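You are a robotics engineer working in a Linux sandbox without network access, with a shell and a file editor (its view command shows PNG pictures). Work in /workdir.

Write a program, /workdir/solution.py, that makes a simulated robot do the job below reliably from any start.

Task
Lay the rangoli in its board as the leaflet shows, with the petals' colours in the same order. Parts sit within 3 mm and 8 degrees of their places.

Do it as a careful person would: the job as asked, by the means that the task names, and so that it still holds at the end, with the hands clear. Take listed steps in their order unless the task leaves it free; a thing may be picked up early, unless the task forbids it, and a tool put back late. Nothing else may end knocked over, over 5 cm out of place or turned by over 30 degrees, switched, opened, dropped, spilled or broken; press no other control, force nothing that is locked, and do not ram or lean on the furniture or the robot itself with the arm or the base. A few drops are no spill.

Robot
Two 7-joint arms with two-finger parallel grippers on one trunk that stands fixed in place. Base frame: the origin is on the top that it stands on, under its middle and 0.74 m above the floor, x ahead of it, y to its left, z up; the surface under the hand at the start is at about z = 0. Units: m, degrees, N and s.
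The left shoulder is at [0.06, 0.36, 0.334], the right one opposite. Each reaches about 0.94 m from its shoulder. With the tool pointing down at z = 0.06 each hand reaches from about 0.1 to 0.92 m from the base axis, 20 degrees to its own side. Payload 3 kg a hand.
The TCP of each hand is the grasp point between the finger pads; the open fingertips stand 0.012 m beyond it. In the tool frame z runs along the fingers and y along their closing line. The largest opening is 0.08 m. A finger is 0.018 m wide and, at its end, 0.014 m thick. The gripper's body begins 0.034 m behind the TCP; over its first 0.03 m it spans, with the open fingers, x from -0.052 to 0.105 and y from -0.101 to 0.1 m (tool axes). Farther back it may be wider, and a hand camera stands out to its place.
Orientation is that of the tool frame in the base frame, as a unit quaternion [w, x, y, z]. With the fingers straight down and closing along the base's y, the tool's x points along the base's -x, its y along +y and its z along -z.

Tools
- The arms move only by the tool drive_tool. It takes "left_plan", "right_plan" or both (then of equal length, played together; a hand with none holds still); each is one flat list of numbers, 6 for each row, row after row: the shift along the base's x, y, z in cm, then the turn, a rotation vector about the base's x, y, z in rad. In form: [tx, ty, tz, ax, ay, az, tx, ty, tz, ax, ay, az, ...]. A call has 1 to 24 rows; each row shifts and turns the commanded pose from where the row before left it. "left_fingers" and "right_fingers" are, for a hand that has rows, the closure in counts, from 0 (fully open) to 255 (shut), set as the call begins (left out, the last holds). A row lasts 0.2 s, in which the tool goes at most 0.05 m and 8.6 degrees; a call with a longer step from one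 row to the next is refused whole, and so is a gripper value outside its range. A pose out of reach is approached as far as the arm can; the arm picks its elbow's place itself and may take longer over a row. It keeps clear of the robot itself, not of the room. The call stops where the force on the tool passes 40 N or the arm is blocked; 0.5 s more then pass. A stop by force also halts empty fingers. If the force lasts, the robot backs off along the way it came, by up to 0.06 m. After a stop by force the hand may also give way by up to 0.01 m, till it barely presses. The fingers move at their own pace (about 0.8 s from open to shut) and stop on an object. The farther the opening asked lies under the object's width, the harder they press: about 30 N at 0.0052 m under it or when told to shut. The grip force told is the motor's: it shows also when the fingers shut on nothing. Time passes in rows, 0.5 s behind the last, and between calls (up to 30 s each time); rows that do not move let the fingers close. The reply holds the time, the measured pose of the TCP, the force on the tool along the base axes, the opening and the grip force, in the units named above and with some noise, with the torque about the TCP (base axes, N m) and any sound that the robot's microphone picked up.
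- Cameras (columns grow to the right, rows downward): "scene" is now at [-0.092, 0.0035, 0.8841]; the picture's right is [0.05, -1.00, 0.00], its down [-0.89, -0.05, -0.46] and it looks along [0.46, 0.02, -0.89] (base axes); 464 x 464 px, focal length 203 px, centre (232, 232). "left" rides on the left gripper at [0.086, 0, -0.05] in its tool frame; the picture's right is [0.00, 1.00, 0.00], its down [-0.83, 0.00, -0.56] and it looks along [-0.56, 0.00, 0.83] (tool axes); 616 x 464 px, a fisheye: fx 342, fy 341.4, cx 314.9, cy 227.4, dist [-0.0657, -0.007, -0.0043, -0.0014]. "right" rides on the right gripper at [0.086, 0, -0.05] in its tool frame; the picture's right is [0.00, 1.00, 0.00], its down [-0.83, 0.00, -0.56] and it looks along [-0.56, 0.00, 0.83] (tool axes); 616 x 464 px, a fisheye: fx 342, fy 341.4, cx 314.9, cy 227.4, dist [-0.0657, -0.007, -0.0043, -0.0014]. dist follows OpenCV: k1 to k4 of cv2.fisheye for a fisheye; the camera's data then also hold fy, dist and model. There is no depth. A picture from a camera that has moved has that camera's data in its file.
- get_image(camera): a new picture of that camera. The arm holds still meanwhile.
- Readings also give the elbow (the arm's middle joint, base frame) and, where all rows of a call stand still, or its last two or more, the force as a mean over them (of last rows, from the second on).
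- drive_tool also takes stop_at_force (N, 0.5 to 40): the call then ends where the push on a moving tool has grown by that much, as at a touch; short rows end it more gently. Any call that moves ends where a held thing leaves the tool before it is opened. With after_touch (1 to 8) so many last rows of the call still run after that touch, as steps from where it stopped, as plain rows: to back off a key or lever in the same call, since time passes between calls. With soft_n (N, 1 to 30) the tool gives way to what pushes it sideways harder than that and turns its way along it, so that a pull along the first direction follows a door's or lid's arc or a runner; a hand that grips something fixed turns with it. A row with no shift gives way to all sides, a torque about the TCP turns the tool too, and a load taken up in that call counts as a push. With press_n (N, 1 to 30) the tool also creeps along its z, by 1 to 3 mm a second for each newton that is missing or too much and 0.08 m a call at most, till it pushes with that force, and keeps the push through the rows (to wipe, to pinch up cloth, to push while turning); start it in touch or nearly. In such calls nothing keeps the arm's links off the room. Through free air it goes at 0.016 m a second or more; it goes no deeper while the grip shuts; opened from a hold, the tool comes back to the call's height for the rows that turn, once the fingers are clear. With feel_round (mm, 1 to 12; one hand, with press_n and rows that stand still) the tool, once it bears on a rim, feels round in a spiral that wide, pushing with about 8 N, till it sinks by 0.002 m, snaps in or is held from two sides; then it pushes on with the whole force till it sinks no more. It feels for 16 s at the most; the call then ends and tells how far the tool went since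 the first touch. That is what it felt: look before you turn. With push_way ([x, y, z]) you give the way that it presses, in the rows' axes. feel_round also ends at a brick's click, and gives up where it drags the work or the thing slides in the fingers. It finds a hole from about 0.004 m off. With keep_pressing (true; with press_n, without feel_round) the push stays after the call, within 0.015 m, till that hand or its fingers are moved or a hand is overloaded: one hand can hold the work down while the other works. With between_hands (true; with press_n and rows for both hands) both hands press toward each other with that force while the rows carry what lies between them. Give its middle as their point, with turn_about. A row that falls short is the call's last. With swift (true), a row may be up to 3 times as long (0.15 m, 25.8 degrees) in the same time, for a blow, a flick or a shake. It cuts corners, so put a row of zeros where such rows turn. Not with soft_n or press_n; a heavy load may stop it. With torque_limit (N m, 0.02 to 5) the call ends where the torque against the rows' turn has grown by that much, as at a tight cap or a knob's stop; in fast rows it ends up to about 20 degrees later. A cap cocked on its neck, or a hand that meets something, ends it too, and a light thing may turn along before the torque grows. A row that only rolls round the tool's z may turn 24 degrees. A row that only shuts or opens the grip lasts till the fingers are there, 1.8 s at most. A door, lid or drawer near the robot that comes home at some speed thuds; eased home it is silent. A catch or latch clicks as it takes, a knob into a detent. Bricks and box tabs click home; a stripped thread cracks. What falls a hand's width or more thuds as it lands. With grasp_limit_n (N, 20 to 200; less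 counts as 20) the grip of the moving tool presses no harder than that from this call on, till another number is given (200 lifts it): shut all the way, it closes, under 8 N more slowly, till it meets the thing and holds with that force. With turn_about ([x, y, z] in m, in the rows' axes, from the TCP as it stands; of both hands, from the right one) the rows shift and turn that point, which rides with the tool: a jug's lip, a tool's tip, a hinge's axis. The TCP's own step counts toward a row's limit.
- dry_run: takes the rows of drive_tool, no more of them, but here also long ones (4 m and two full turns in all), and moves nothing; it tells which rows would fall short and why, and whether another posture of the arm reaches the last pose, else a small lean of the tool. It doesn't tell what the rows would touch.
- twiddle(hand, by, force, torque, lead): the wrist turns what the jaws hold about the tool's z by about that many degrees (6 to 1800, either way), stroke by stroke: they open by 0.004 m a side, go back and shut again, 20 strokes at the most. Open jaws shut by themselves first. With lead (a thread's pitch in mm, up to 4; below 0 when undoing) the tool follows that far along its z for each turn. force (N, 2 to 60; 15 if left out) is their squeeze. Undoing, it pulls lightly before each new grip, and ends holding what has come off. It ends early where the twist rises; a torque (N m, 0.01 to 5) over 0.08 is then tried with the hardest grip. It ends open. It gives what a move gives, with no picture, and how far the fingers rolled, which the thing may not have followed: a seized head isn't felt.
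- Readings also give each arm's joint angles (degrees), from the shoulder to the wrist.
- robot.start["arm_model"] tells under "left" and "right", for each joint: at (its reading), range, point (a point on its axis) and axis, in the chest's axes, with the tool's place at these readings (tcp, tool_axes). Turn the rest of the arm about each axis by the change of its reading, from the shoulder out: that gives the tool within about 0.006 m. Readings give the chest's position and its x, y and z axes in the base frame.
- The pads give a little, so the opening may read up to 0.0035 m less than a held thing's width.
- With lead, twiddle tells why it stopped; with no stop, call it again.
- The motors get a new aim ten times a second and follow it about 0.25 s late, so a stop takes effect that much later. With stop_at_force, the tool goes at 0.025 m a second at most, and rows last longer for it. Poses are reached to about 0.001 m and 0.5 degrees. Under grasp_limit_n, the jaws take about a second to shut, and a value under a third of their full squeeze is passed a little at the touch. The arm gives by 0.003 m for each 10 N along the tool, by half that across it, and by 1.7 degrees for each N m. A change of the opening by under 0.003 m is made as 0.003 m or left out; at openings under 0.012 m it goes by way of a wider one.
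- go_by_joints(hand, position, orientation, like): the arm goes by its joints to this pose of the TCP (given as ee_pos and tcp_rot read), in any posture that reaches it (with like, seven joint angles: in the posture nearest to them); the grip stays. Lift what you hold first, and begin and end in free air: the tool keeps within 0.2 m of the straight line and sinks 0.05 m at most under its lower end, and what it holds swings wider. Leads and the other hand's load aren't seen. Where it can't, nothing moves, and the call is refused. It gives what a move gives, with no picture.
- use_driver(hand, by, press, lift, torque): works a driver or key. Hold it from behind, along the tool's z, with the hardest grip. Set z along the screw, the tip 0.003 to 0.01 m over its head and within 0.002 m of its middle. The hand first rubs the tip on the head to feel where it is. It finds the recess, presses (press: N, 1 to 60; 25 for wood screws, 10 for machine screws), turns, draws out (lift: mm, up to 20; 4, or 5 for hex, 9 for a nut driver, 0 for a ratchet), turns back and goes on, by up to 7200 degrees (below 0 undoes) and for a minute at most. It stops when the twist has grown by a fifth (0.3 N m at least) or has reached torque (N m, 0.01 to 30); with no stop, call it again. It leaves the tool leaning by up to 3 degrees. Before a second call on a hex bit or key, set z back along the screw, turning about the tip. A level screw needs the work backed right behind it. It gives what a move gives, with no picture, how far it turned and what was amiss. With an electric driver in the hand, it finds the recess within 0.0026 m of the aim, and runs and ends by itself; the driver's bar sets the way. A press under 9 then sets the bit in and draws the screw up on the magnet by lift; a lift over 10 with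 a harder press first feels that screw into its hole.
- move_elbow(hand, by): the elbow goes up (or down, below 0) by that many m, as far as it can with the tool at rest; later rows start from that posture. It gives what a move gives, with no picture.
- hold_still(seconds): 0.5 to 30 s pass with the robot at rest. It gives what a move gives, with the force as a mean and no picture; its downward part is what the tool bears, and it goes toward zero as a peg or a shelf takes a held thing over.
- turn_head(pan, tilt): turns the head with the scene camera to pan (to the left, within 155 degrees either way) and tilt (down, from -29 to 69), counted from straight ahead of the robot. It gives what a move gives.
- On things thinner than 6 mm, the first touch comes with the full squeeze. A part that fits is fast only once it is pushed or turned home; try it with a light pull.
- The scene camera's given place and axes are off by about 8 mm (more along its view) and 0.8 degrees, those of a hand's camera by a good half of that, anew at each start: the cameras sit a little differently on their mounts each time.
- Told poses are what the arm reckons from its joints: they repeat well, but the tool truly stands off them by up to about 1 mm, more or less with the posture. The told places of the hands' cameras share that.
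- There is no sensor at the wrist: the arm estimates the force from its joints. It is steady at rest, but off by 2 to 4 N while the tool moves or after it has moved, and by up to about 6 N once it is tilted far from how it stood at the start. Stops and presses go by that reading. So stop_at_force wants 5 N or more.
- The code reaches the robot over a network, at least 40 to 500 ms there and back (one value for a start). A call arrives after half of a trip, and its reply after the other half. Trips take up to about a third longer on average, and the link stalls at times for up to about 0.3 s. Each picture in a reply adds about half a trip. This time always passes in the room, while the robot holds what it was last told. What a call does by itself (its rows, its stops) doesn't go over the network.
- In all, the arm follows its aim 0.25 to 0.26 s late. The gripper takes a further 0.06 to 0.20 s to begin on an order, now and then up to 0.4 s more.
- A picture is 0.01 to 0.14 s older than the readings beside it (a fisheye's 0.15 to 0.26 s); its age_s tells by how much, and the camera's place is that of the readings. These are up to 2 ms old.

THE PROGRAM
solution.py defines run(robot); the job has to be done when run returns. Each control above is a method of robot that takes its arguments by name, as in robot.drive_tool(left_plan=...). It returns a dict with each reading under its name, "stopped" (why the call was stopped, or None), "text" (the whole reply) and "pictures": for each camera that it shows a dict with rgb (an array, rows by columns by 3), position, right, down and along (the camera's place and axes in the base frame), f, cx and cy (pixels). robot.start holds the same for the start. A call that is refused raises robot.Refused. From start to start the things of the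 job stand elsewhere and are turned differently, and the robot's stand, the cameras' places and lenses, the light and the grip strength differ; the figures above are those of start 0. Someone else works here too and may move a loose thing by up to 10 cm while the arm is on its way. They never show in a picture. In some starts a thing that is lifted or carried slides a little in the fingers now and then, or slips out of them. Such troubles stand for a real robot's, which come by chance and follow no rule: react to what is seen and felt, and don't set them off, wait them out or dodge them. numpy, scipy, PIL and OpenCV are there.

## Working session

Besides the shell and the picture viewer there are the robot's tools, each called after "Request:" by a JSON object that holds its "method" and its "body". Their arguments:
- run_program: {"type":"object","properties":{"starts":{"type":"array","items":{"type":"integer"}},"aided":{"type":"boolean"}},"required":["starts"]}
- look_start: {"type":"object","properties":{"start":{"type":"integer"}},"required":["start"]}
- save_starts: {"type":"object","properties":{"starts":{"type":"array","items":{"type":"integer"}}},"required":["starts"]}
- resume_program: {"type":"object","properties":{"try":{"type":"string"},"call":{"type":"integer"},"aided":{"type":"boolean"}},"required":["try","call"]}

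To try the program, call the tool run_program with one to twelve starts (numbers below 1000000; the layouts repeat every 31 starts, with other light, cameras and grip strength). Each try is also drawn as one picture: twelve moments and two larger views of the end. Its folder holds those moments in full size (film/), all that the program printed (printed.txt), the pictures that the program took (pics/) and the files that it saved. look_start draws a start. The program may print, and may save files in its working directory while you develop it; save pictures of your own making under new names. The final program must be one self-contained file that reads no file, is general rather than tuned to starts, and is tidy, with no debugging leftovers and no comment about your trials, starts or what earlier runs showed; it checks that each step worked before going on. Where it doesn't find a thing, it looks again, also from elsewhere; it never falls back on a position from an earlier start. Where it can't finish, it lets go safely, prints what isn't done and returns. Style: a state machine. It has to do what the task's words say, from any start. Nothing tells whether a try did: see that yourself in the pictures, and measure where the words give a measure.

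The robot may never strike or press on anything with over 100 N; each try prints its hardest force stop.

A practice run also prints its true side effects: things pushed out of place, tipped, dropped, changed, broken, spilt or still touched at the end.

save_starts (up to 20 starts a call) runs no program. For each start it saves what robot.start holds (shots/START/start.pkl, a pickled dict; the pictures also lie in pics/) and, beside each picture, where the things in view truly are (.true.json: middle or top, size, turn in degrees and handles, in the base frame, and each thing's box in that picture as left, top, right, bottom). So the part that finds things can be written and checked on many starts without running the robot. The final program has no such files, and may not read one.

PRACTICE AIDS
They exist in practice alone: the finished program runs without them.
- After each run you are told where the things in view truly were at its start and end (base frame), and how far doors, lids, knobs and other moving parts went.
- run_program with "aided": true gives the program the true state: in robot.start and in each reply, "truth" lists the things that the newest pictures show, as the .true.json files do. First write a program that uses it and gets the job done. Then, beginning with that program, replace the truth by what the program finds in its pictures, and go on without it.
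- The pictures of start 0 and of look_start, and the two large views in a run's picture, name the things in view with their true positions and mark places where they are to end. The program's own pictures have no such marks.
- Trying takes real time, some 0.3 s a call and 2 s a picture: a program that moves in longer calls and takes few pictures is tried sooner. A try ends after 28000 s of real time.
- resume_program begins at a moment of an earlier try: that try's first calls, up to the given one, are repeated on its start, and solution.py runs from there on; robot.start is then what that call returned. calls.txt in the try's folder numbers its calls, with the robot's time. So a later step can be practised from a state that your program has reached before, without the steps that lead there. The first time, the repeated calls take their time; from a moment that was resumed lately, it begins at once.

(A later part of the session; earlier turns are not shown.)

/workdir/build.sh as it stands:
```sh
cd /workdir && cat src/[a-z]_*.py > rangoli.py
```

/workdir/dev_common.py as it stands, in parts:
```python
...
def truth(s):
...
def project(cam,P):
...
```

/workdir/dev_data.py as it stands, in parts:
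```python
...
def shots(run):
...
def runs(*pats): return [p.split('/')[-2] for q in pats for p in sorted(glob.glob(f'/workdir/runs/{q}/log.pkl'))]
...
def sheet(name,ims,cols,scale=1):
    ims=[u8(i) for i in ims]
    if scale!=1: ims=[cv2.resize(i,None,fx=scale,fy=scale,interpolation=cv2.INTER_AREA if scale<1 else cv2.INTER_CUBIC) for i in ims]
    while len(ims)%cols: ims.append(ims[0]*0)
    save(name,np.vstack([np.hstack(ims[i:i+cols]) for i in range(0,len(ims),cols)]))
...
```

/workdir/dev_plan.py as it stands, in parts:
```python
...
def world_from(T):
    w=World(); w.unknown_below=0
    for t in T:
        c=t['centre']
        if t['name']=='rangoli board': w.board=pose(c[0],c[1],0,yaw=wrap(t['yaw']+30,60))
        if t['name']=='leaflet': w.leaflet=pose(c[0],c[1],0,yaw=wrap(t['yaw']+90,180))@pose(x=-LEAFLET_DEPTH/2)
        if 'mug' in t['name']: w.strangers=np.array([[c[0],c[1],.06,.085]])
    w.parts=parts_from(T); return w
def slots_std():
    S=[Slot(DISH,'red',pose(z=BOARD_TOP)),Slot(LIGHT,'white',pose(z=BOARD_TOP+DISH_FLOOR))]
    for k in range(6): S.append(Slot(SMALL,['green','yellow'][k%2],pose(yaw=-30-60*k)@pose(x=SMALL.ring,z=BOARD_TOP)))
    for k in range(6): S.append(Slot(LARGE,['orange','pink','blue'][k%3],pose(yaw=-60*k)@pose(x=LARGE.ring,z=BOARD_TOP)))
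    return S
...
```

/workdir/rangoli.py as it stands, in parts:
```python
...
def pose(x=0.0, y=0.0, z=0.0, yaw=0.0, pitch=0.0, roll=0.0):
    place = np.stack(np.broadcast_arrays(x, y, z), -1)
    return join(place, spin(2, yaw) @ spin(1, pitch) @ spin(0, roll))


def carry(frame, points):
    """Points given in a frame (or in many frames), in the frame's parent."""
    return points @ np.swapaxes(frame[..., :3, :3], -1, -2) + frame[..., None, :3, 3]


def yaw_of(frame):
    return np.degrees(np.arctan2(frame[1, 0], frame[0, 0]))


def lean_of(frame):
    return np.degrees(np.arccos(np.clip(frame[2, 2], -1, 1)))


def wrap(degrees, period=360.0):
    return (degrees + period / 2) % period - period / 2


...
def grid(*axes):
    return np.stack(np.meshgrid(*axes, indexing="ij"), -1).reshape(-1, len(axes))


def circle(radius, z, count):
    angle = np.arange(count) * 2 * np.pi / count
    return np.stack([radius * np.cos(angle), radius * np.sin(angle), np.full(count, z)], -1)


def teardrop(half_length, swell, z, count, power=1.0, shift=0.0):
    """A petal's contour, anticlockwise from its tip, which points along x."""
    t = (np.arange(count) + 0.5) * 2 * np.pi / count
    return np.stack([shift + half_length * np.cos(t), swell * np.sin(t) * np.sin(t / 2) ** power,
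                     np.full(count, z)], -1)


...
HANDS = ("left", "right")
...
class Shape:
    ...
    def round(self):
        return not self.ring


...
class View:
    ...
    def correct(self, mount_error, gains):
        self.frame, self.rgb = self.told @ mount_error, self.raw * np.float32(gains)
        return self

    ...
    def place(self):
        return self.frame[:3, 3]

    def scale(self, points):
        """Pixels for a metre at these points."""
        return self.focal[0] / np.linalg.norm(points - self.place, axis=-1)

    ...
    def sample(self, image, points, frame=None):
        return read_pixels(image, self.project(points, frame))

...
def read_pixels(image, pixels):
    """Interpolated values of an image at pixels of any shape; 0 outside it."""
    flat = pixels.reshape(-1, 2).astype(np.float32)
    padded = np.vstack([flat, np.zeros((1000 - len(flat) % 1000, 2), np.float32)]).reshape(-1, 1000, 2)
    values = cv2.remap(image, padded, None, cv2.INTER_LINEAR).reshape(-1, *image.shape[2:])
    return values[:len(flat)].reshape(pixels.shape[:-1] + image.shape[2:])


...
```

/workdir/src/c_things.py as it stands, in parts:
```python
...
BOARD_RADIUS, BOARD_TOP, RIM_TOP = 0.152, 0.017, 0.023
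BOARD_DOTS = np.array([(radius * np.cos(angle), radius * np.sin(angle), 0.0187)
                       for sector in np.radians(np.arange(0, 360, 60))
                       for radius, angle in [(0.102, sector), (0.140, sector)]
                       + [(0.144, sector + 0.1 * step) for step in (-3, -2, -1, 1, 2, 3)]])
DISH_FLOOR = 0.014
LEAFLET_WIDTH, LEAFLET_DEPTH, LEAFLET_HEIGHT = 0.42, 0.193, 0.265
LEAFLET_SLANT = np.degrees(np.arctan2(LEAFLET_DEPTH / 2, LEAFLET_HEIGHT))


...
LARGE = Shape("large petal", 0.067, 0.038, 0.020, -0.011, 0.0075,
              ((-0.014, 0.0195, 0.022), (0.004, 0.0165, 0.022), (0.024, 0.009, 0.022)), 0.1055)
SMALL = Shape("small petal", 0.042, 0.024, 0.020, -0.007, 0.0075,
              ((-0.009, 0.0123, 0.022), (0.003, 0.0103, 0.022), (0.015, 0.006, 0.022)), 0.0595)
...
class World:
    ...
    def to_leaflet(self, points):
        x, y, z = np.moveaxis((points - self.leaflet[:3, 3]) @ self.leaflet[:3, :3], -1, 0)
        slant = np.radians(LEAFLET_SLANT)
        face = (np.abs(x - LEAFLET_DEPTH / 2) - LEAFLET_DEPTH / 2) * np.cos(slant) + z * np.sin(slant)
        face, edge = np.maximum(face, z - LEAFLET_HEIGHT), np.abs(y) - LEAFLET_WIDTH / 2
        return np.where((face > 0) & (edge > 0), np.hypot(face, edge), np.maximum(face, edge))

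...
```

View /workdir/pics/b.png

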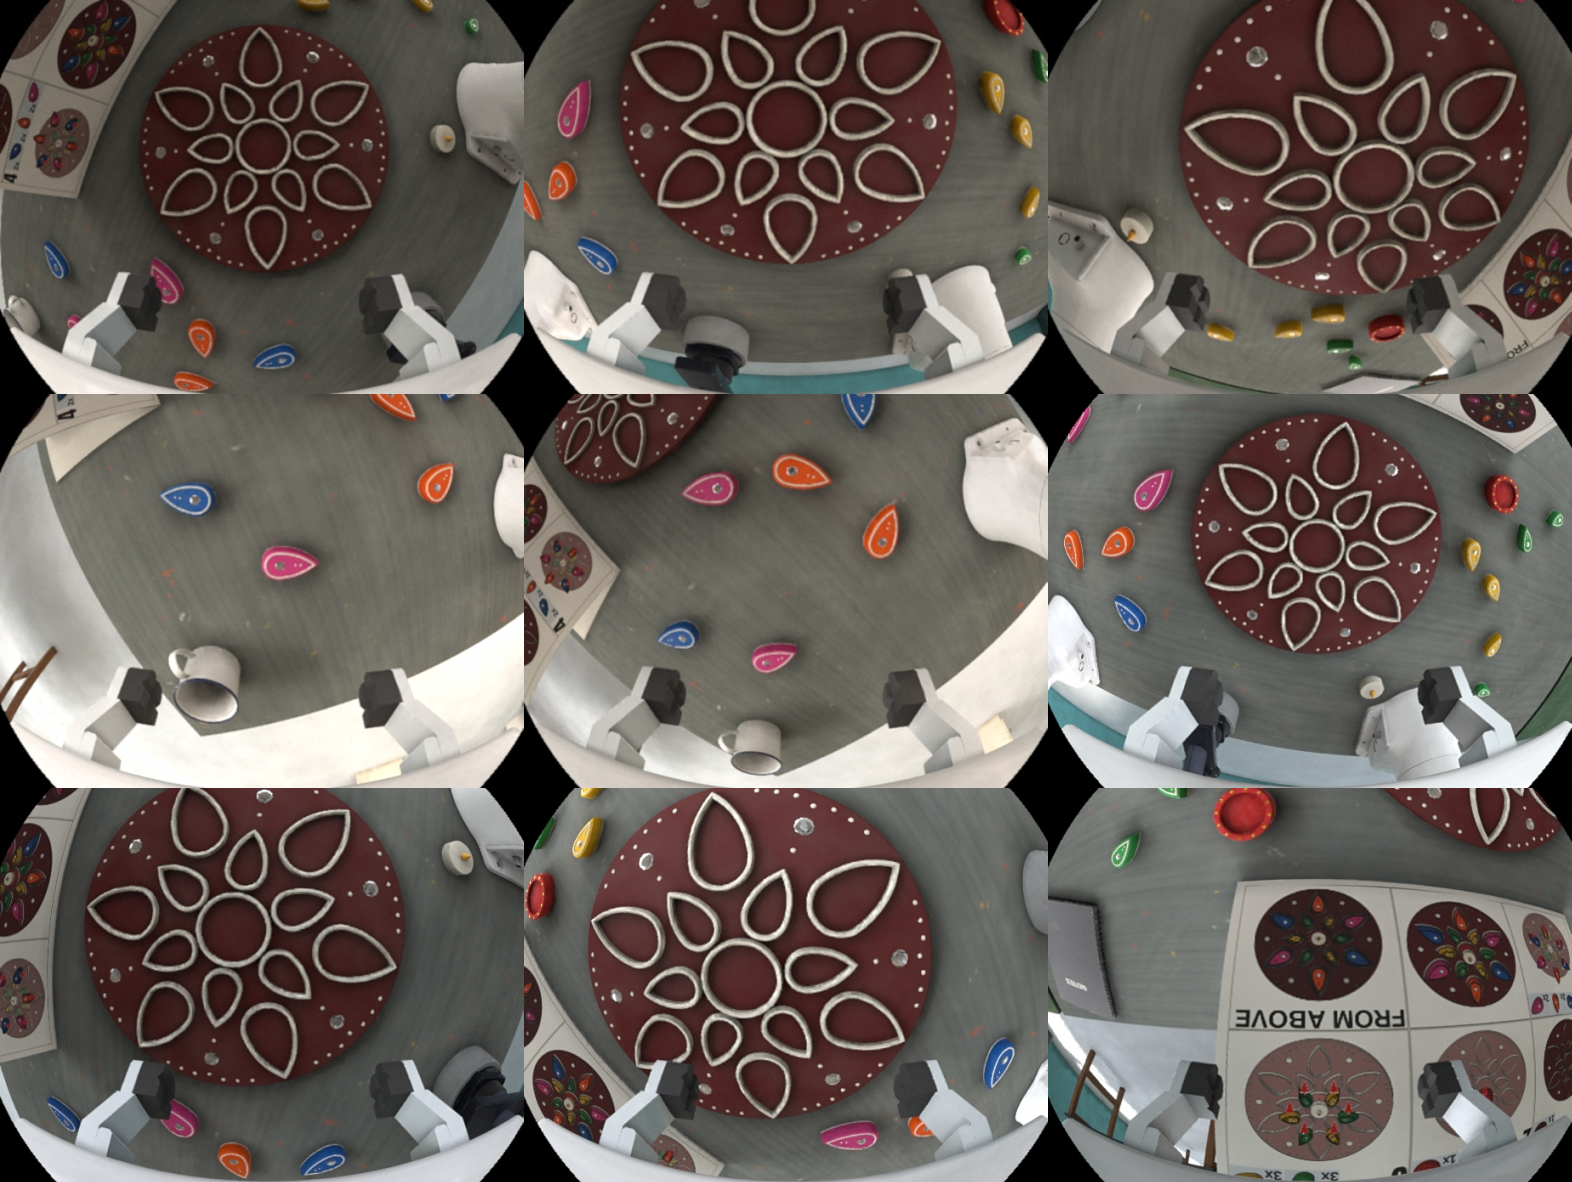

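```bash
cd /workdir && python -c "
from dev_data import *
V=shots('011_start11')
W=[v for v in V if v.tag in ('pick','hover','placed')]
print([(v.i,v.tag) for v in W])
sheet('b.png',[v.raw for v in W[0:9]+W[-3:]],3,.85)
"
```

```text
[(36, 'pick'), (42, 'hover'), (48, 'placed'), (50, 'pick'), (56, 'hover'), (62, 'placed'), (64, 'pick'), (70, 'hover'), (76, 'placed'), (83, 'pick'), (89, 'hover'), (95, 'placed'), (97, 'pick'), (103, 'hover'), (109, 'placed'), (113, 'pick'), (121, 'hover'), (127, 'placed'), (134, 'pick'), (140, 'hover'), (146, 'placed'), (153, 'pick'), (160, 'hover'), (166, 'placed'), (173, 'pick'), (179, 'hover'), (185, 'placed'), (187, 'pick'), (196, 'pick'), (202, 'hover'), (208, 'placed'), (213, 'pick'), (219, 'hover'), (225, 'placed'), (230, 'pick'), (236, 'hover'), (242, 'placed'), (244, 'pick'), (250, 'hover'), (256, 'placed'), (264, 'pick'), (270, 'hover'), (276, 'placed')]
```

View /workdir/pics/b.png

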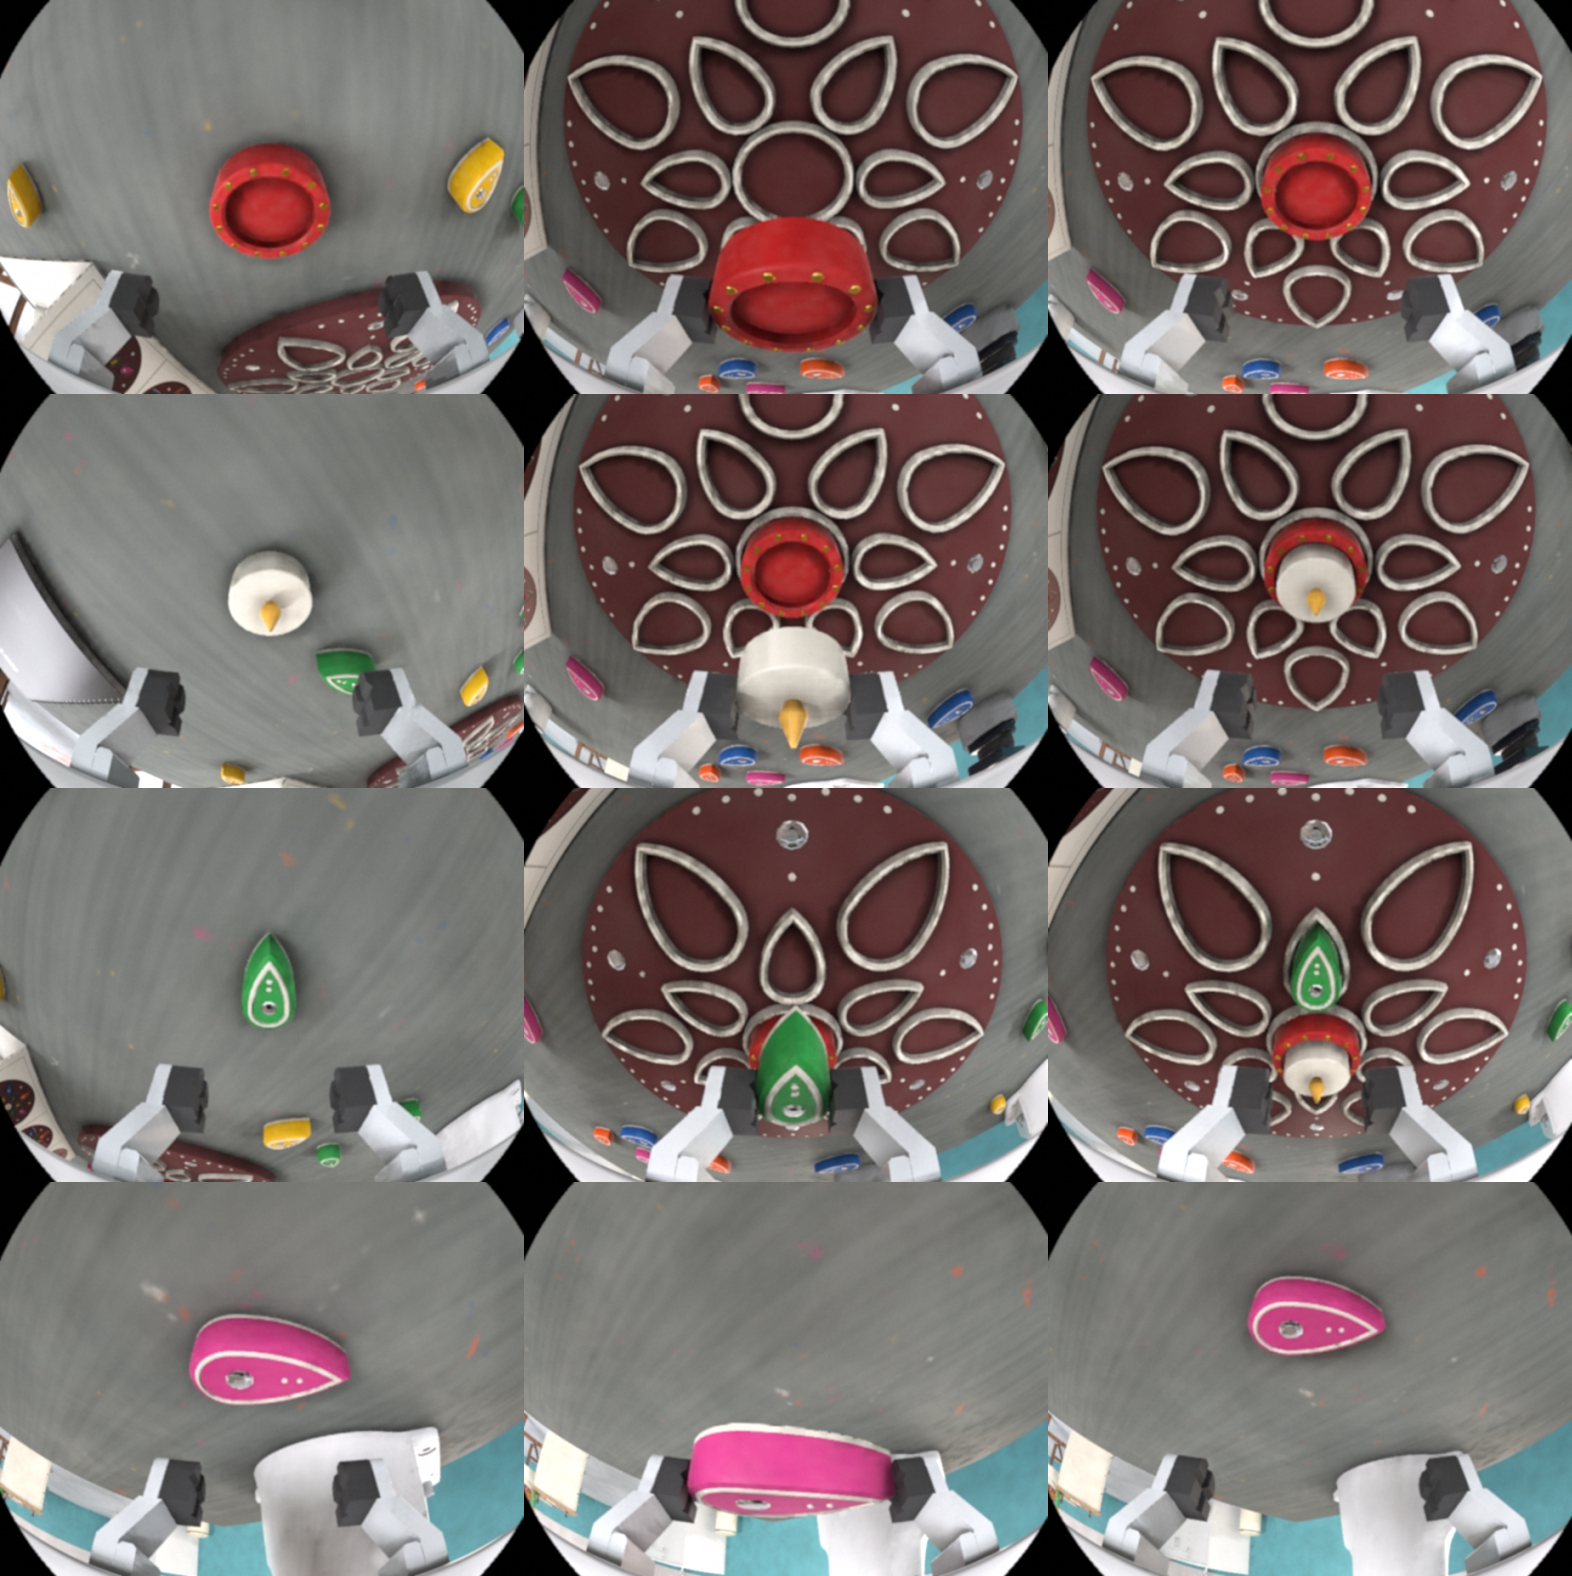

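```bash
cd /workdir && cat > /tmp/t.py <<'E'
from dev_data import *
from dev_common import truth
ims=[]
for r in runs('011*')[:3]:
    s=int(r.split('start')[1]); w=world_from(truth(s)); V=shots(r)
    sl=np.radians(LEAFLET_SLANT)
    uv=grid(np.arange(.3,-.02,-.001),np.arange(.23,-.23,-.001))
    P=carry(w.leaflet,np.stack([uv[:,0]*np.sin(sl),uv[:,1],uv[:,0]*np.cos(sl)],-1)).reshape(320,460,3)
    for v in [V[0]]+[v for v in V if v.tag=='leaflet']:
        im=v.sample(v.rgb,P).copy()
        for k in range(-2,3): im[::6,230+100*k]=(0,255,255)
        for k in range(4): im[min(319,300-100*k),::6]=(0,255,255)
        ims.append(im)
    print(r,len(ims))
sheet('a.png',ims,2,1.5)
E
PYTHONPATH=. python /tmp/t.py
```

```text
Traceback (most recent call last):
  File "/tmp/t.py", line 1, in <module>
    from dev_data import *
  File "/workdir/dev_data.py", line 2, in <module>
    from dev_plan import *
  File "/workdir/dev_plan.py", line 2, in <module>
    from dev_common import truth,load
  File "/workdir/dev_common.py", line 1, in <module>
    import pickle, json, numpy as np, cv2
ModuleNotFoundError: No module named 'cv2'
```

View /workdir/pics/a.png

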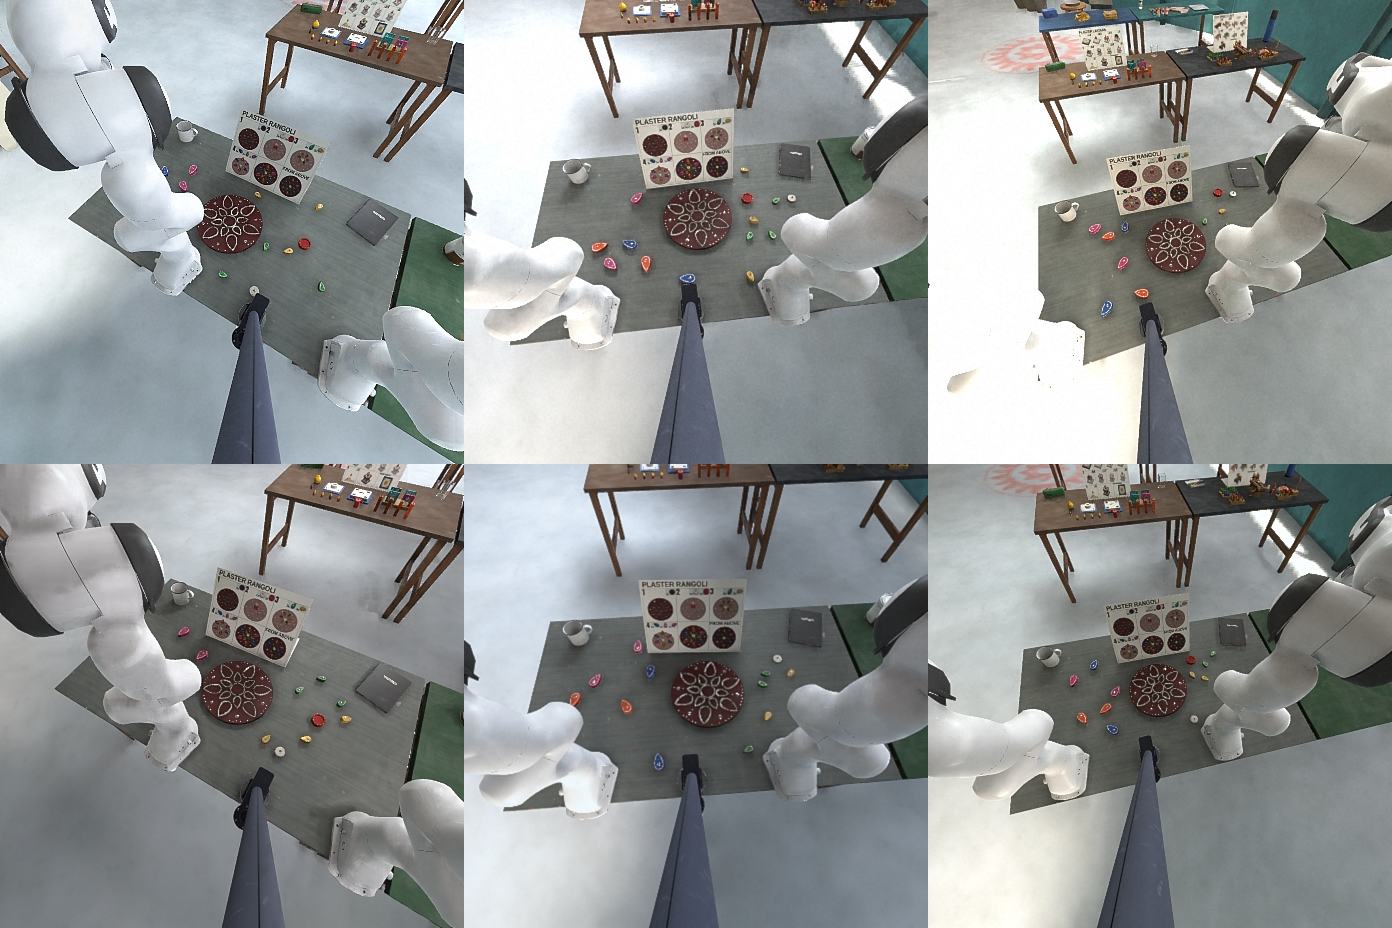

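```bash
cd /workdir && cp /tmp/t.py dev_t.py && python dev_t.py
```

```text
011_start1 2
011_start11 4
011_start18 6
```

View /workdir/pics/a.png

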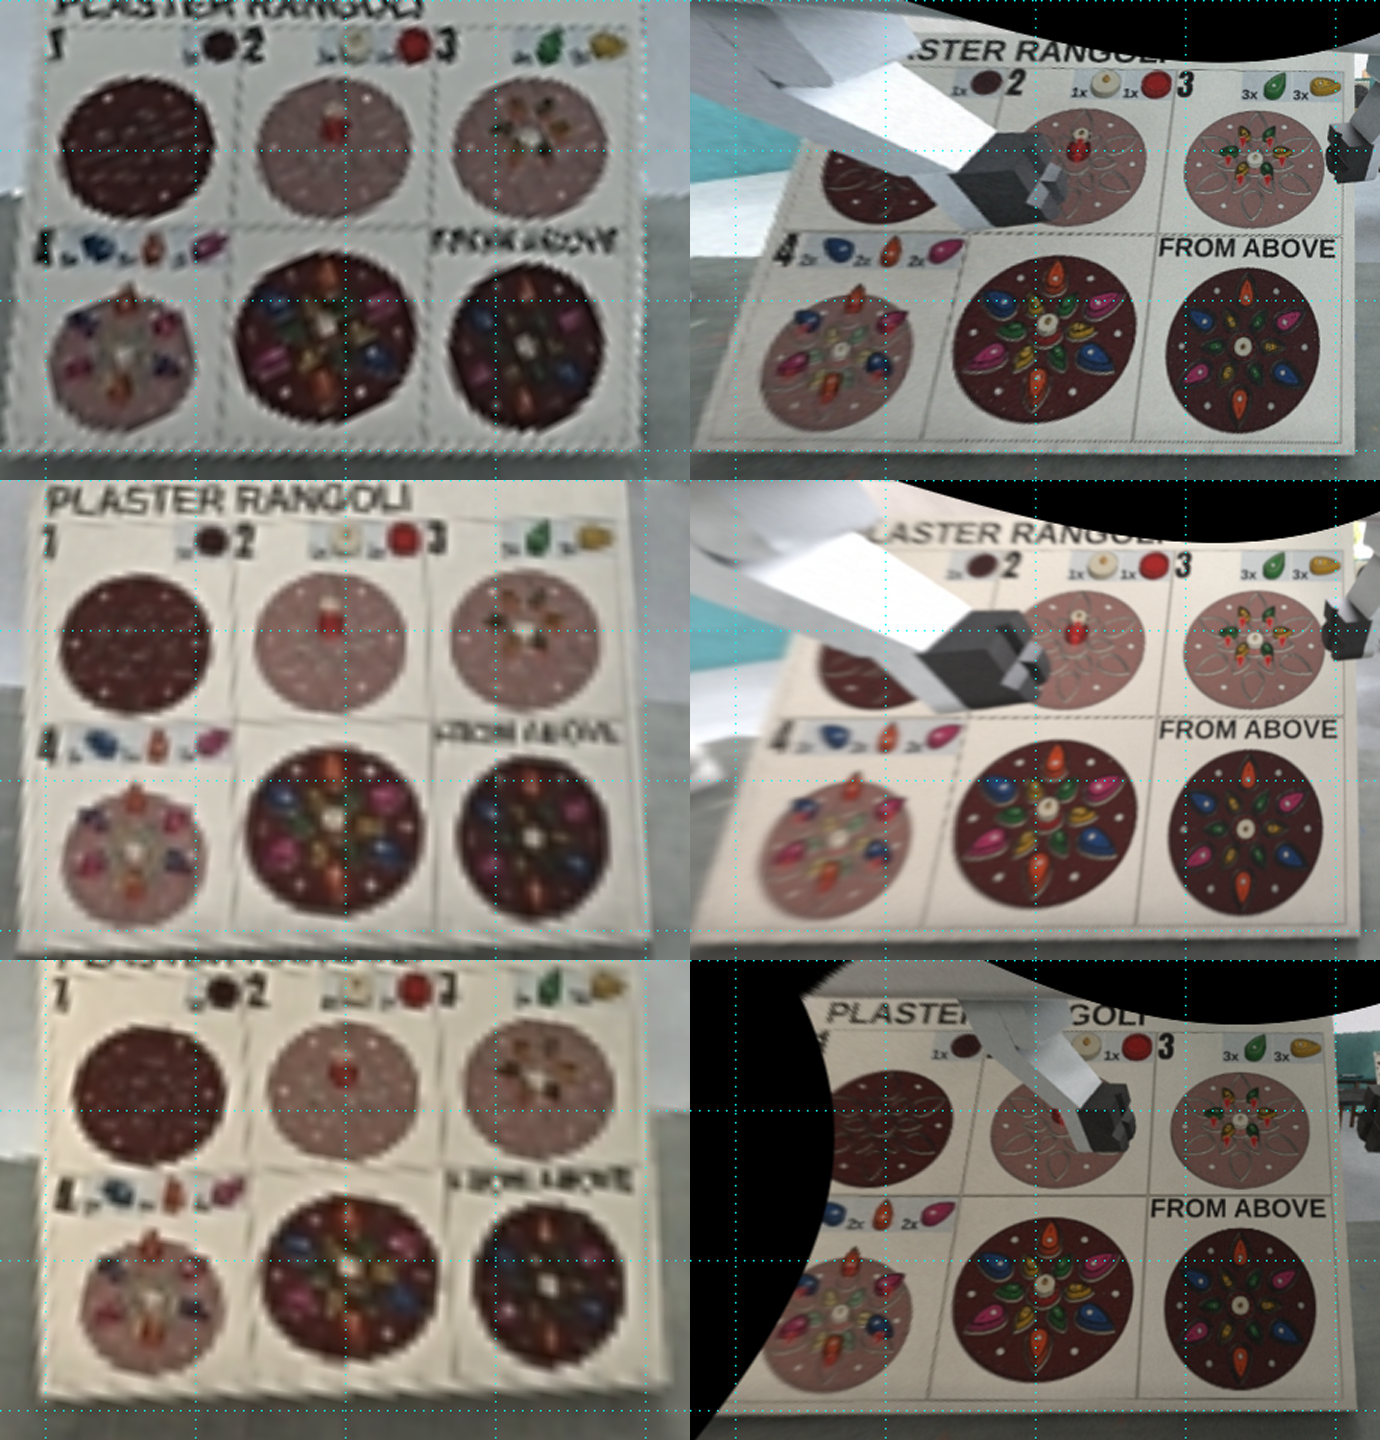

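```bash
cd /workdir && cat > dev_t.py <<'E'
from dev_data import *
from dev_common import truth
from scipy.optimize import minimize
data=[]
for r in runs('011*'):
    s=int(r.split('start')[1]); w=world_from(truth(s)); V=shots(r)
    for v in V:
        if v.hand and v.tag in('leaflet','board','survey','pick'):
            P=carry(w.leaflet,np.array([[.04,y,z] for y in(-.15,0,.15) for z in (.05,.15)]))
            if (v.sample(v.clear,P)>0).sum()>=4 and v.place[0]<w.leaflet[0,3]-.03: data.append((v,w.leaflet,cv2.GaussianBlur(v.rgb[...,1],(0,0),1.5)))
print(len(data))
uv=grid(np.arange(.01,.26,.004),np.arange(.19,-.19,-.004))
def rect(v,L,im,p,uv=uv):
    sl=np.radians(p[0]); P=carry(L,np.stack([p[1]/1000+uv[:,0]*np.sin(sl),uv[:,1],uv[:,0]*np.cos(sl)],-1)); return v.sample(im,P),v.sample(v.clear,P)>0
def cost(p):
    A,M=map(np.array,zip(*[rect(*d,p) for d in data])); A=A/np.array([np.percentile(a[m],75) for a,m in zip(A,M)])[:,None]
    mean=(A*M).sum(0)/np.maximum(M.sum(0),1); return (np.abs(A-mean)*M).sum()/M.sum()
for sl in (15,20,25,30,35,40): print(sl,[round(cost([sl,x]),3) for x in (-10,-5,0,5,10,15,20)])
p=minimize(cost,[30,5],method='Nelder-Mead',options=dict(xatol=.1,fatol=1e-4)).x; print(p)
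UV=grid(np.arange(.33,-.02,-.001)[:350],np.arange(.23,-.23,-.001))
A,M=map(np.array,zip(*[rect(v,L,v.rgb,p,UV) for v,L,_ in data]))
A=A/np.array([np.percentile(a[m],75) for a,m in zip(A,M)])[:,None,None]*200; A[~M]=np.nan
im=np.nan_to_num(np.nanmedian(A,0)).reshape(350,460,3)
for k in range(-4,5): im[::4,230+50*k]=(0,255,255)
for k in range(7): im[330-50*k,::4]=(0,255,255)
sheet('a.png',[im],1,2.6)
print([t for t in truth(4) if t['name']=='leaflet'])
E
python dev_t.py 2>&1 | grep -v Warn
```

```text
  im=np.nan_to_num(np.nanmedian(A,0)).reshape(350,460,3)
8
15 [np.float64(0.128), np.float64(0.119), np.float64(0.109), np.float64(0.105), np.float64(0.099), np.float64(0.094), np.float64(0.091)]
20 [np.float64(0.114), np.float64(0.106), np.float64(0.099), np.float64(0.095), np.float64(0.091), np.float64(0.088), np.float64(0.086)]
25 [np.float64(0.102), np.float64(0.095), np.float64(0.09), np.float64(0.089), np.float64(0.087), np.float64(0.086), np.float64(0.088)]
30 [np.float64(0.094), np.float64(0.089), np.float64(0.087), np.float64(0.088), np.float64(0.089), np.float64(0.091), np.float64(0.095)]
35 [np.float64(0.093), np.float64(0.091), np.float64(0.091), np.float64(0.093), np.float64(0.095), np.float64(0.098), np.float64(0.101)]
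40 [np.float64(0.097), np.float64(0.096), np.float64(0.097), np.float64(0.1), np.float64(0.103), np.float64(0.105), np.float64(0.108)]
[27.657  5.764]
[{'name': 'leaflet', 'centre': [0.626, -0.137, 0.133], 'size': [0.42, 0.193, 0.265], 'yaw': -90.0, 'tilt': 0, 'foot_top_z': [0.0, 0.265], 'box': [179, 129, 262, 200]}]
```

View /workdir/pics/a.png

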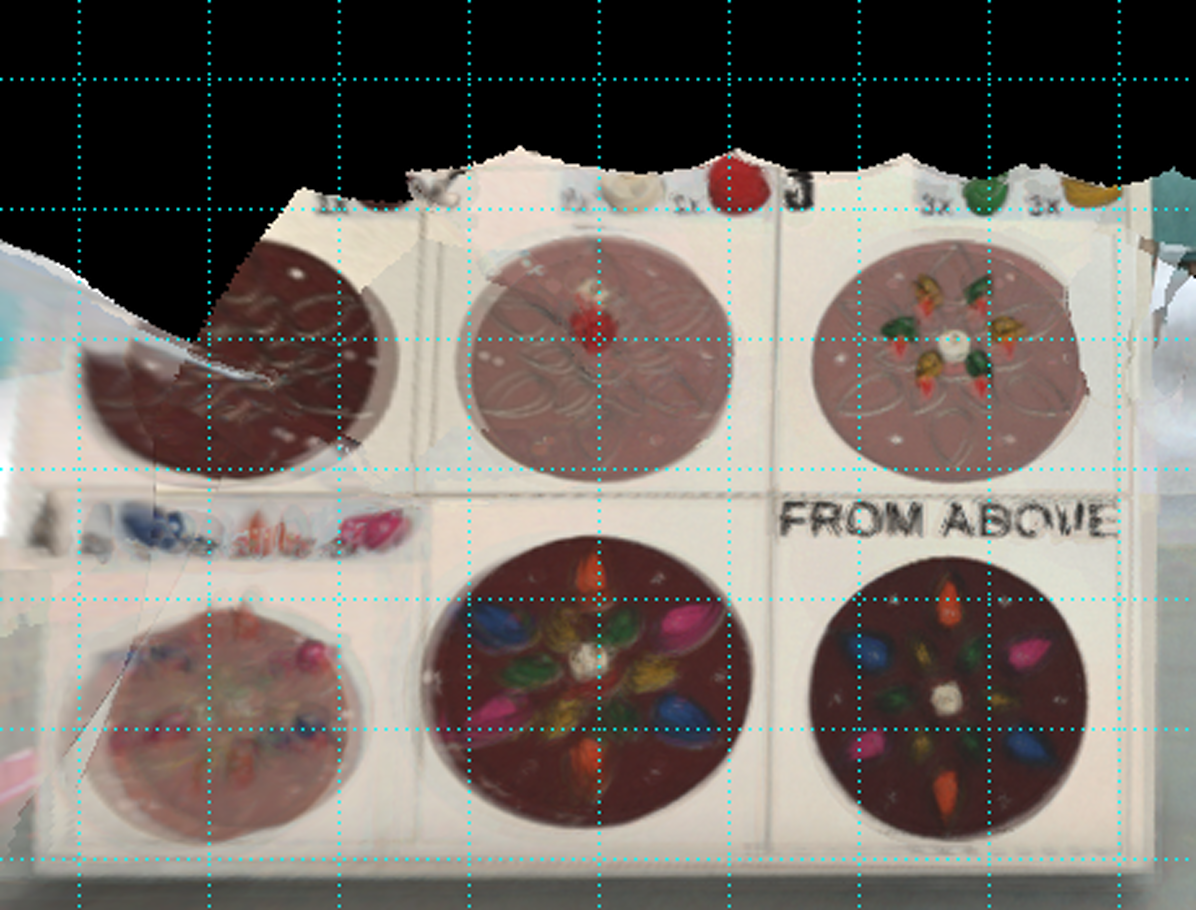

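```bash
cd /workdir && python - <<'E'
import re
p='src/c_things.py'; s=open(p).read()
s=s.replace('''LEAFLET_WIDTH, LEAFLET_DEPTH, LEAFLET_HEIGHT = 0.42, 0.193, 0.265
LEAFLET_SLANT = np.degrees(np.arctan2(LEAFLET_DEPTH / 2, LEAFLET_HEIGHT))
''','''LEAFLET_WIDTH, LEAFLET_DEPTH, LEAFLET_HEIGHT, LEAFLET_SLANT = 0.42, 0.193, 0.265, 28.0
PAGE = pose(pitch=LEAFLET_SLANT - 90)       # in the leaflet's frame; x runs up the page, y to its left
''')
s=s.replace('''        slant = np.radians(LEAFLET_SLANT)
        face = (np.abs(x - LEAFLET_DEPTH / 2) - LEAFLET_DEPTH / 2) * np.cos(slant) + z * np.sin(slant)
        face, edge = np.maximum(face, z - LEAFLET_HEIGHT), np.abs(y) - LEAFLET_WIDTH / 2
''','''        face = np.max([x * PAGE[0, 2] + z * PAGE[2, 2], x - LEAFLET_DEPTH, z - LEAFLET_HEIGHT], 0)
        edge = np.abs(y) - LEAFLET_WIDTH / 2
''')
open(p,'w').write(s)
p='dev_plan.py'; s=open(p).read()
s=s.replace("yaw=wrap(t['yaw']+30,60))","yaw=wrap(t['yaw'],60))").replace("pose(yaw=-30-60*k)@pose(x=SMALL","pose(yaw=-60*k)@pose(x=SMALL").replace("pose(yaw=-60*k)@pose(x=LARGE","pose(yaw=30-60*k)@pose(x=LARGE")
open(p,'w').write(s)
E
cat > src/f_1board.py <<'E'
E
rm src/f_1board.py
cat > src/f_sight.py <<'E'
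# ---------------------------------------------------------------- finding the board and the leaflet

HUES = {"red": 0, "orange": 17, "yellow": 42, "green": 133, "blue": 218, "pink": 333}
# The leaflet's six pictures: middle on the page, radius and brightness. The last shows the rangoli from above.
PANELS = np.array([(0.197, 0.138, 0.052, 0.15), (0.197, 0.0, 0.052, 0.5), (0.197, -0.137, 0.052, 0.5),
                   (0.056, 0.139, 0.048, 0.5), (0.073, 0.0, 0.06, 0.15), (0.067, -0.135, 0.054, 0.15)])


def paint(rgb, colour):
    """How strongly pixels show a colour."""
    if colour == "white":
        return rgb.min(-1)
    hue = np.radians(HUES[colour] - np.array([0, 120, 240]))
    return rgb @ np.float32(np.cos(hue)) - 1.5 * np.abs(rgb @ np.float32(np.sin(hue)))


def purity(rgb, colour):
    """The same, whatever the exposure."""
    return paint(rgb, colour) / (rgb.max(-1) + 40)


def best_match(view, image, points, tones, middle, spans, step, rounds=3):
    """The level pose near `middle` at which a pattern of points and tones fits an image best, and how well.

    spans: how far to search in x, y and yaw; step: the first grid's steps in them.
    """
    spans, step = np.array(spans, float), np.array(step, float)
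    for _ in range(rounds):
        x, y, yaw = grid(*(np.arange(-round(span / by), round(span / by) + 1) * by for span, by in zip(spans, step))).T
        frames = pose(x + middle[0, 3], y + middle[1, 3], middle[2, 3], yaw + yaw_of(middle))
        smooth = cv2.GaussianBlur(image, (0, 0), max(0.4 * step[0] * view.scale(middle[:3, 3]), 0.5))
        pixels = view.project(carry(frames, points))
        weights = read_pixels(view.clear, pixels).astype(float)
        seen, meant = (weights * (values - (weights * values).sum(1, keepdims=True) / (weights.sum(1, keepdims=True) + 1e-9))
                       for values in (read_pixels(smooth, pixels), tones))
        scores = (seen * meant).sum(1) / (np.linalg.norm(seen, axis=1) * np.linalg.norm(meant, axis=1) + 1e-9)
        middle = frames[(scores * weights.mean(1) ** 0.5).argmax()]
        score = scores[(scores * weights.mean(1) ** 0.5).argmax()] * (weights.mean(1)[scores.argmax()] > 0.3)
        spans, step = np.where(spans > 0, step, 0), step / 3
    return middle, score


def spot_board(view, near, span):
    """The board as a dark red disc, or None. Its turn stays unknown."""
    inner = np.vstack([circle(radius, BOARD_TOP, count) for radius, count in ((0.05, 8), (0.1, 16), (0.138, 32))])
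    outer = circle(0.172, 0, 32)
    redness = np.clip(purity(view.rgb, "red"), 0, 0.2)
    board, score = best_match(view, redness, np.vstack([inner, outer]), np.r_[np.ones(len(inner)), np.zeros(len(outer))],
                              near, (span, span, 0), (0.015, 0.015, 1))
    return board if score > 0.5 else None


def spot_rims(view, near):
    """The board by the white rims of its pockets, or None."""
    def rims(out):
        return np.vstack([circle(0.026 + out, 0.021, 12)]
                         + [carry(pose(yaw=turn + first), teardrop(a + out, b + out, 0.021, count, shift=shape.ring))
                            for shape, first, a, b, count in ((SMALL, 0, 0.021, 0.0156, 8), (LARGE, 30, 0.0335, 0.0247, 12))
                            for turn in range(0, 360, 60)])

    white, dark = rims(0.0035), rims(-0.003)
    board, score = best_match(view, paint(view.rgb, "white"), np.vstack([white, dark]),
                              np.r_[np.ones(len(white)), np.zeros(len(dark))], near, (0.012, 0.012, 30), (0.004, 0.004, 3))
    return board if score > 0.5 else None


def sight_dots(view, board, reach=0.004):
    """Those of the board's white dots that show near their expected places, and their pixels."""
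    steps = np.linspace(-reach, reach, 15)
    patch = grid(steps, steps, [0])
    patch = patch[np.linalg.norm(patch, axis=1) < 1.05 * reach]
    white, places = paint(view.rgb, "white"), carry(board, BOARD_DOTS)
    for _ in range(3):
        values = view.sample(white, places[:, None] + patch)
        low, high = np.percentile(values, 30, axis=1), values.max(1)
        weights = np.clip(values - (0.6 * low + 0.4 * high)[:, None], 1e-6, None)
        weights /= weights.sum(1, keepdims=True)
        places = places + weights @ patch
    compact = weights @ (patch ** 2).sum(1) < 0.0021 ** 2
    good = compact & (high > 1.4 * low + 8) & view.sample(view.clear, places[:, None] + patch).all(1)
    good &= np.linalg.norm(places - carry(board, BOARD_DOTS), axis=1) < 1.3 * reach
    return BOARD_DOTS[good], view.project(places[good])


def adjust(frame, misfit, spread):
    """The pose near `frame` with the least misfit. spread: what is to be expected in the arguments of pose()."""
    def residuals(change):
        return np.r_[misfit(frame @ pose(*change * spread)), 0.4 * change]

    return frame @ pose(*least_squares(residuals, np.zeros(6), loss="cauchy", f_scale=0.6, max_nfev=12).x * spread)


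def measure_board(view, near):
    """The board's exact pose as this camera sees it, or None."""
    for _ in range(2):
        dots, pixels = sight_dots(view, near)
        if len(dots) < 10:
            return None
        near = adjust(near, lambda frame: (view.project(carry(frame, dots)) - pixels).ravel(),
                      np.array([0.01, 0.01, 0.001, 3, 0.2, 0.2]))
    return near if (np.linalg.norm(view.project(carry(near, dots)) - pixels, axis=1) < 1.2).sum() >= 10 else None


def calibrate(views, board):
    """How a hand's camera really sits on its mount, from views of the board out of different directions."""
    spread = np.array([0.004, 0.004, 0.004, 0.5, 0.5, 0.5, 0.02, 0.02, 0.0003, 5])
    sightings = [(view, *sight_dots(view, seen)) for view, seen in views]

    def residuals(change):
        mount, place = pose(*(change * spread)[:6]), board @ pose(*(change * spread)[6:])
        return np.concatenate([(view.project(carry(place, dots), view.told @ mount) - pixels).ravel()
                               for view, dots, pixels in sightings] + [change])

    change = least_squares(residuals, np.zeros(10), loss="soft_l1").x * spread
    return pose(*change[:6]), board @ pose(*change[6:])


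def spot_leaflet(view, near, spans):
    """The leaflet by its six round pictures, or None."""
    page = grid(np.linspace(0.012, 0.252, 13), np.linspace(-0.2, 0.2, 21), [0])
    inside = np.clip(0.5 + (PANELS[:, 2] - np.linalg.norm(page[:, None, :2] - PANELS[:, :2], axis=-1)) / 0.008, 0, 1)
    leaflet, score = best_match(view, view.rgb[..., 1].copy(), carry(PAGE, page), 1 - inside @ (1 - PANELS[:, 3]),
                                near, spans, (0.02, 0.02, 8))
    return leaflet if score > 0.6 else None
E
sh build.sh; cat > dev_t.py <<'E'
from dev_data import *
from dev_common import truth,load
def d(a,b,per=360): return None if a is None else np.r_[(a-b)[:3,3]*1000,wrap(yaw_of(a)-yaw_of(b),per)].round(1)
for r in runs('011*'):
    s=int(r.split('start')[1]); w=world_from(truth(s)); V=shots(r); t=time.time()
    b=spot_board(V[0],pose(.4),.45); t1=time.time(); l=spot_leaflet(V[0],pose(.55,b[1,3]),(.16,.3,16)); t2=time.time()
    print(r,'scene',d(b,w.board),d(l,w.leaflet),round(t1-t,2),round(t2-t1,2))
    for h in HANDS:
        seen=[]
        for v in V:
            if v.tag=='board' and v.hand==h:
                t=time.time(); b1=spot_board(v,b,.045); b2=spot_rims(v,b1); b3=measure_board(v,b2) if b2 is not None else None
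                print('   ',h,d(b1,w.board)[:2],d(b2,w.board,60),d(b3,w.board,60),b3 is not None and len(sight_dots(v,b3)[0]),round(time.time()-t,2))
                if b3 is not None: seen.append((v,b3@pose(yaw=-60*round((yaw_of(b3)-yaw_of(w.board))/60))))
        m,bb=calibrate(seen,seen[0][1]); print('   mount',m[:3,3]*1000,Rotation.from_matrix(m[:3,:3]).as_rotvec()*57.3,'board',d(bb,w.board),lean_of(bb).round(2))
        for v in V:
            if v.tag=='leaflet' and v.hand==h: print('   leaf',d(spot_leaflet(v.correct(m,1),l,(.04,.04,8)),w.leaflet))
E
OMP_NUM_THREADS=1 python dev_t.py
```

```text
011_start1 scene [-4.7 10.   0.  -6. ] [-4.7 15.6  0.  -0.9] 0.05 0.08
    left [ 3.7 -0. ] [-0.3 -1.3  0.  -0.3] [ 0.2 -1.5 -6.  -0.2] 43 0.12
    left [-1.3 -1.7] [-0.4 -0.3  0.  -0.3] [ 1.  -0.5 -5.7 -0.2] 44 0.12
   mount [-0.613 -1.127 -0.221] [0.076 0.071 0.039] board [-0.4 -0.1 -6.  -0.2] 0.19
    right [2.  8.3] [ 1.6  4.8  0.  -0.7] [ 1.2  4.9  5.4 -0.7] 48 0.12
   mount [ 0.003  0.001 -0.002] [ 0.002 -0.012 -0.002] board [ 1.1  4.9  5.4 -0.7] 0.29
   leaf [-0.3  4.4  0.  -0.9]
011_start11 scene [-16.7   3.3   0.   28. ] [-18.7   7.7   0.    0.7] 0.03 0.05
    left [  3.3 -11.7] [ 3.3 -4.6  0.   1. ] [ 2.7 -4.   5.5  0.2] 48 0.11
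    left [-5.  -1.7] [7.  0.6 0.  0.3] [7.  1.2 3.8 0.3] 35 0.12
    left [ 8.3 -1.7] [-0.1  5.   0.   1. ] [-2.9  6.6  3.5  0.3] 39 0.12
   mount [0.425 6.239 2.649] [ 0.013  0.01  -1.359] board [-0.2  1.7  4.1  1.5] 0.42
    right [-6.7  1.7] [4.4 2.6 0.  0.3] [4.9 3.9 5.2 0.2] 48 0.11
    right [-3.3  1.7] [ 6.  -2.8  0.   0. ] [ 6.9 -2.7  4.8  0.3] 37 0.12
    right [6.7 1.7] [-1.8 -5.   0.   1. ] [-5.1 -6.6  4.4  0.3] 41 0.11
   mount [0.638 8.009 3.614] [ 0.275 -0.21   0.464] board [-0.5 -0.8  5.2 -0.3] 0.26
   leaf [ 5.8  5.5  0.  -1.1]
011_start18 scene [ 19.  -11.7   0.   30. ] [ 9.6 -9.   0.   1.3] 0.03 0.05
    left [5.7 6.7] [-3.7  5.8  0.  -0.7] [-4.   6.1 -6.2 -0.6] 48 0.12
    left [-17.7   0. ] [-6.6 -0.4  0.  -0.7] [-7.5  0.3 -3.8 -0.5] 38 0.12
    left [10.7 -8.3] [ 2.2 -6.6  0.  -0.3] [ 2.4 -6.9 -2.6 -0.4] 41 0.12
   mount [ 1.136 -5.426 -3.148] [ 0.232 -0.33  -0.51 ] board [ 0.1  0.2 -4.  -0.2] 0.76
    right [-7.7  1.7] [0.3 1.7 0.  0. ] [ 0.2  2.5  1.6 -0. ] 48 0.11
    right [ 9.  -1.7] [ 1.4 -2.6  0.  -0.3] [ 1.1 -2.3  1.9 -0.2] 41 0.11
    right [9. 0.] [ 0.1 -3.1  0.   0. ] [-0.7 -2.6  1.5 -0.1] 44 0.11
   mount [ 5.495 -0.017  0.896] [-0.433 -0.881  0.262] board [-0.7 -0.2  1.6 -0.6] 0.45
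   leaf [ 5.2  2.2  0.  -2.2]
011_start25 scene [ 16.    7.7   0.  -28. ] [ 9.   8.   0.  -1.1] 0.03 0.05
    left [-5.7  1. ] [ 5.4 -0.8  0.  -0.3] [ 4.6 -0.1 -2.9 -0.3] 48 0.11
    left [7.7 2.7] [-1.7  3.6  0.  -0.3] [-2.3  3.8 -2.1 -0.2] 41 0.11
    left [ 6.  -0.7] [-4.2  0.2  0.  -0.3] [-4.2  0.7 -2.2 -0.3] 43 0.12
   mount [0.137 5.477 2.091] [ 0.457  0.52  -0.256] board [ 0.4  0.5 -2.9  0.1] 0.4
    right [1. 6.] [3.2 3.8 0.  1. ] None False 0.07
    right [-9. -9.] [ 5.7 -0.6  0.   0.7] None False 0.08
    right [-4.  -2.3] None None False 0.06Traceback (most recent call last):
  File "/workdir/dev_t.py", line 15, in <module>
    m,bb=calibrate(seen,seen[0][1]); print('   mount',m[:3,3]*1000,Rotation.from_matrix(m[:3,:3]).as_rotvec()*57.3,'board',d(bb,w.board),lean_of(bb).round(2))
                        ~~~~^^^
IndexError: list index out of range
```

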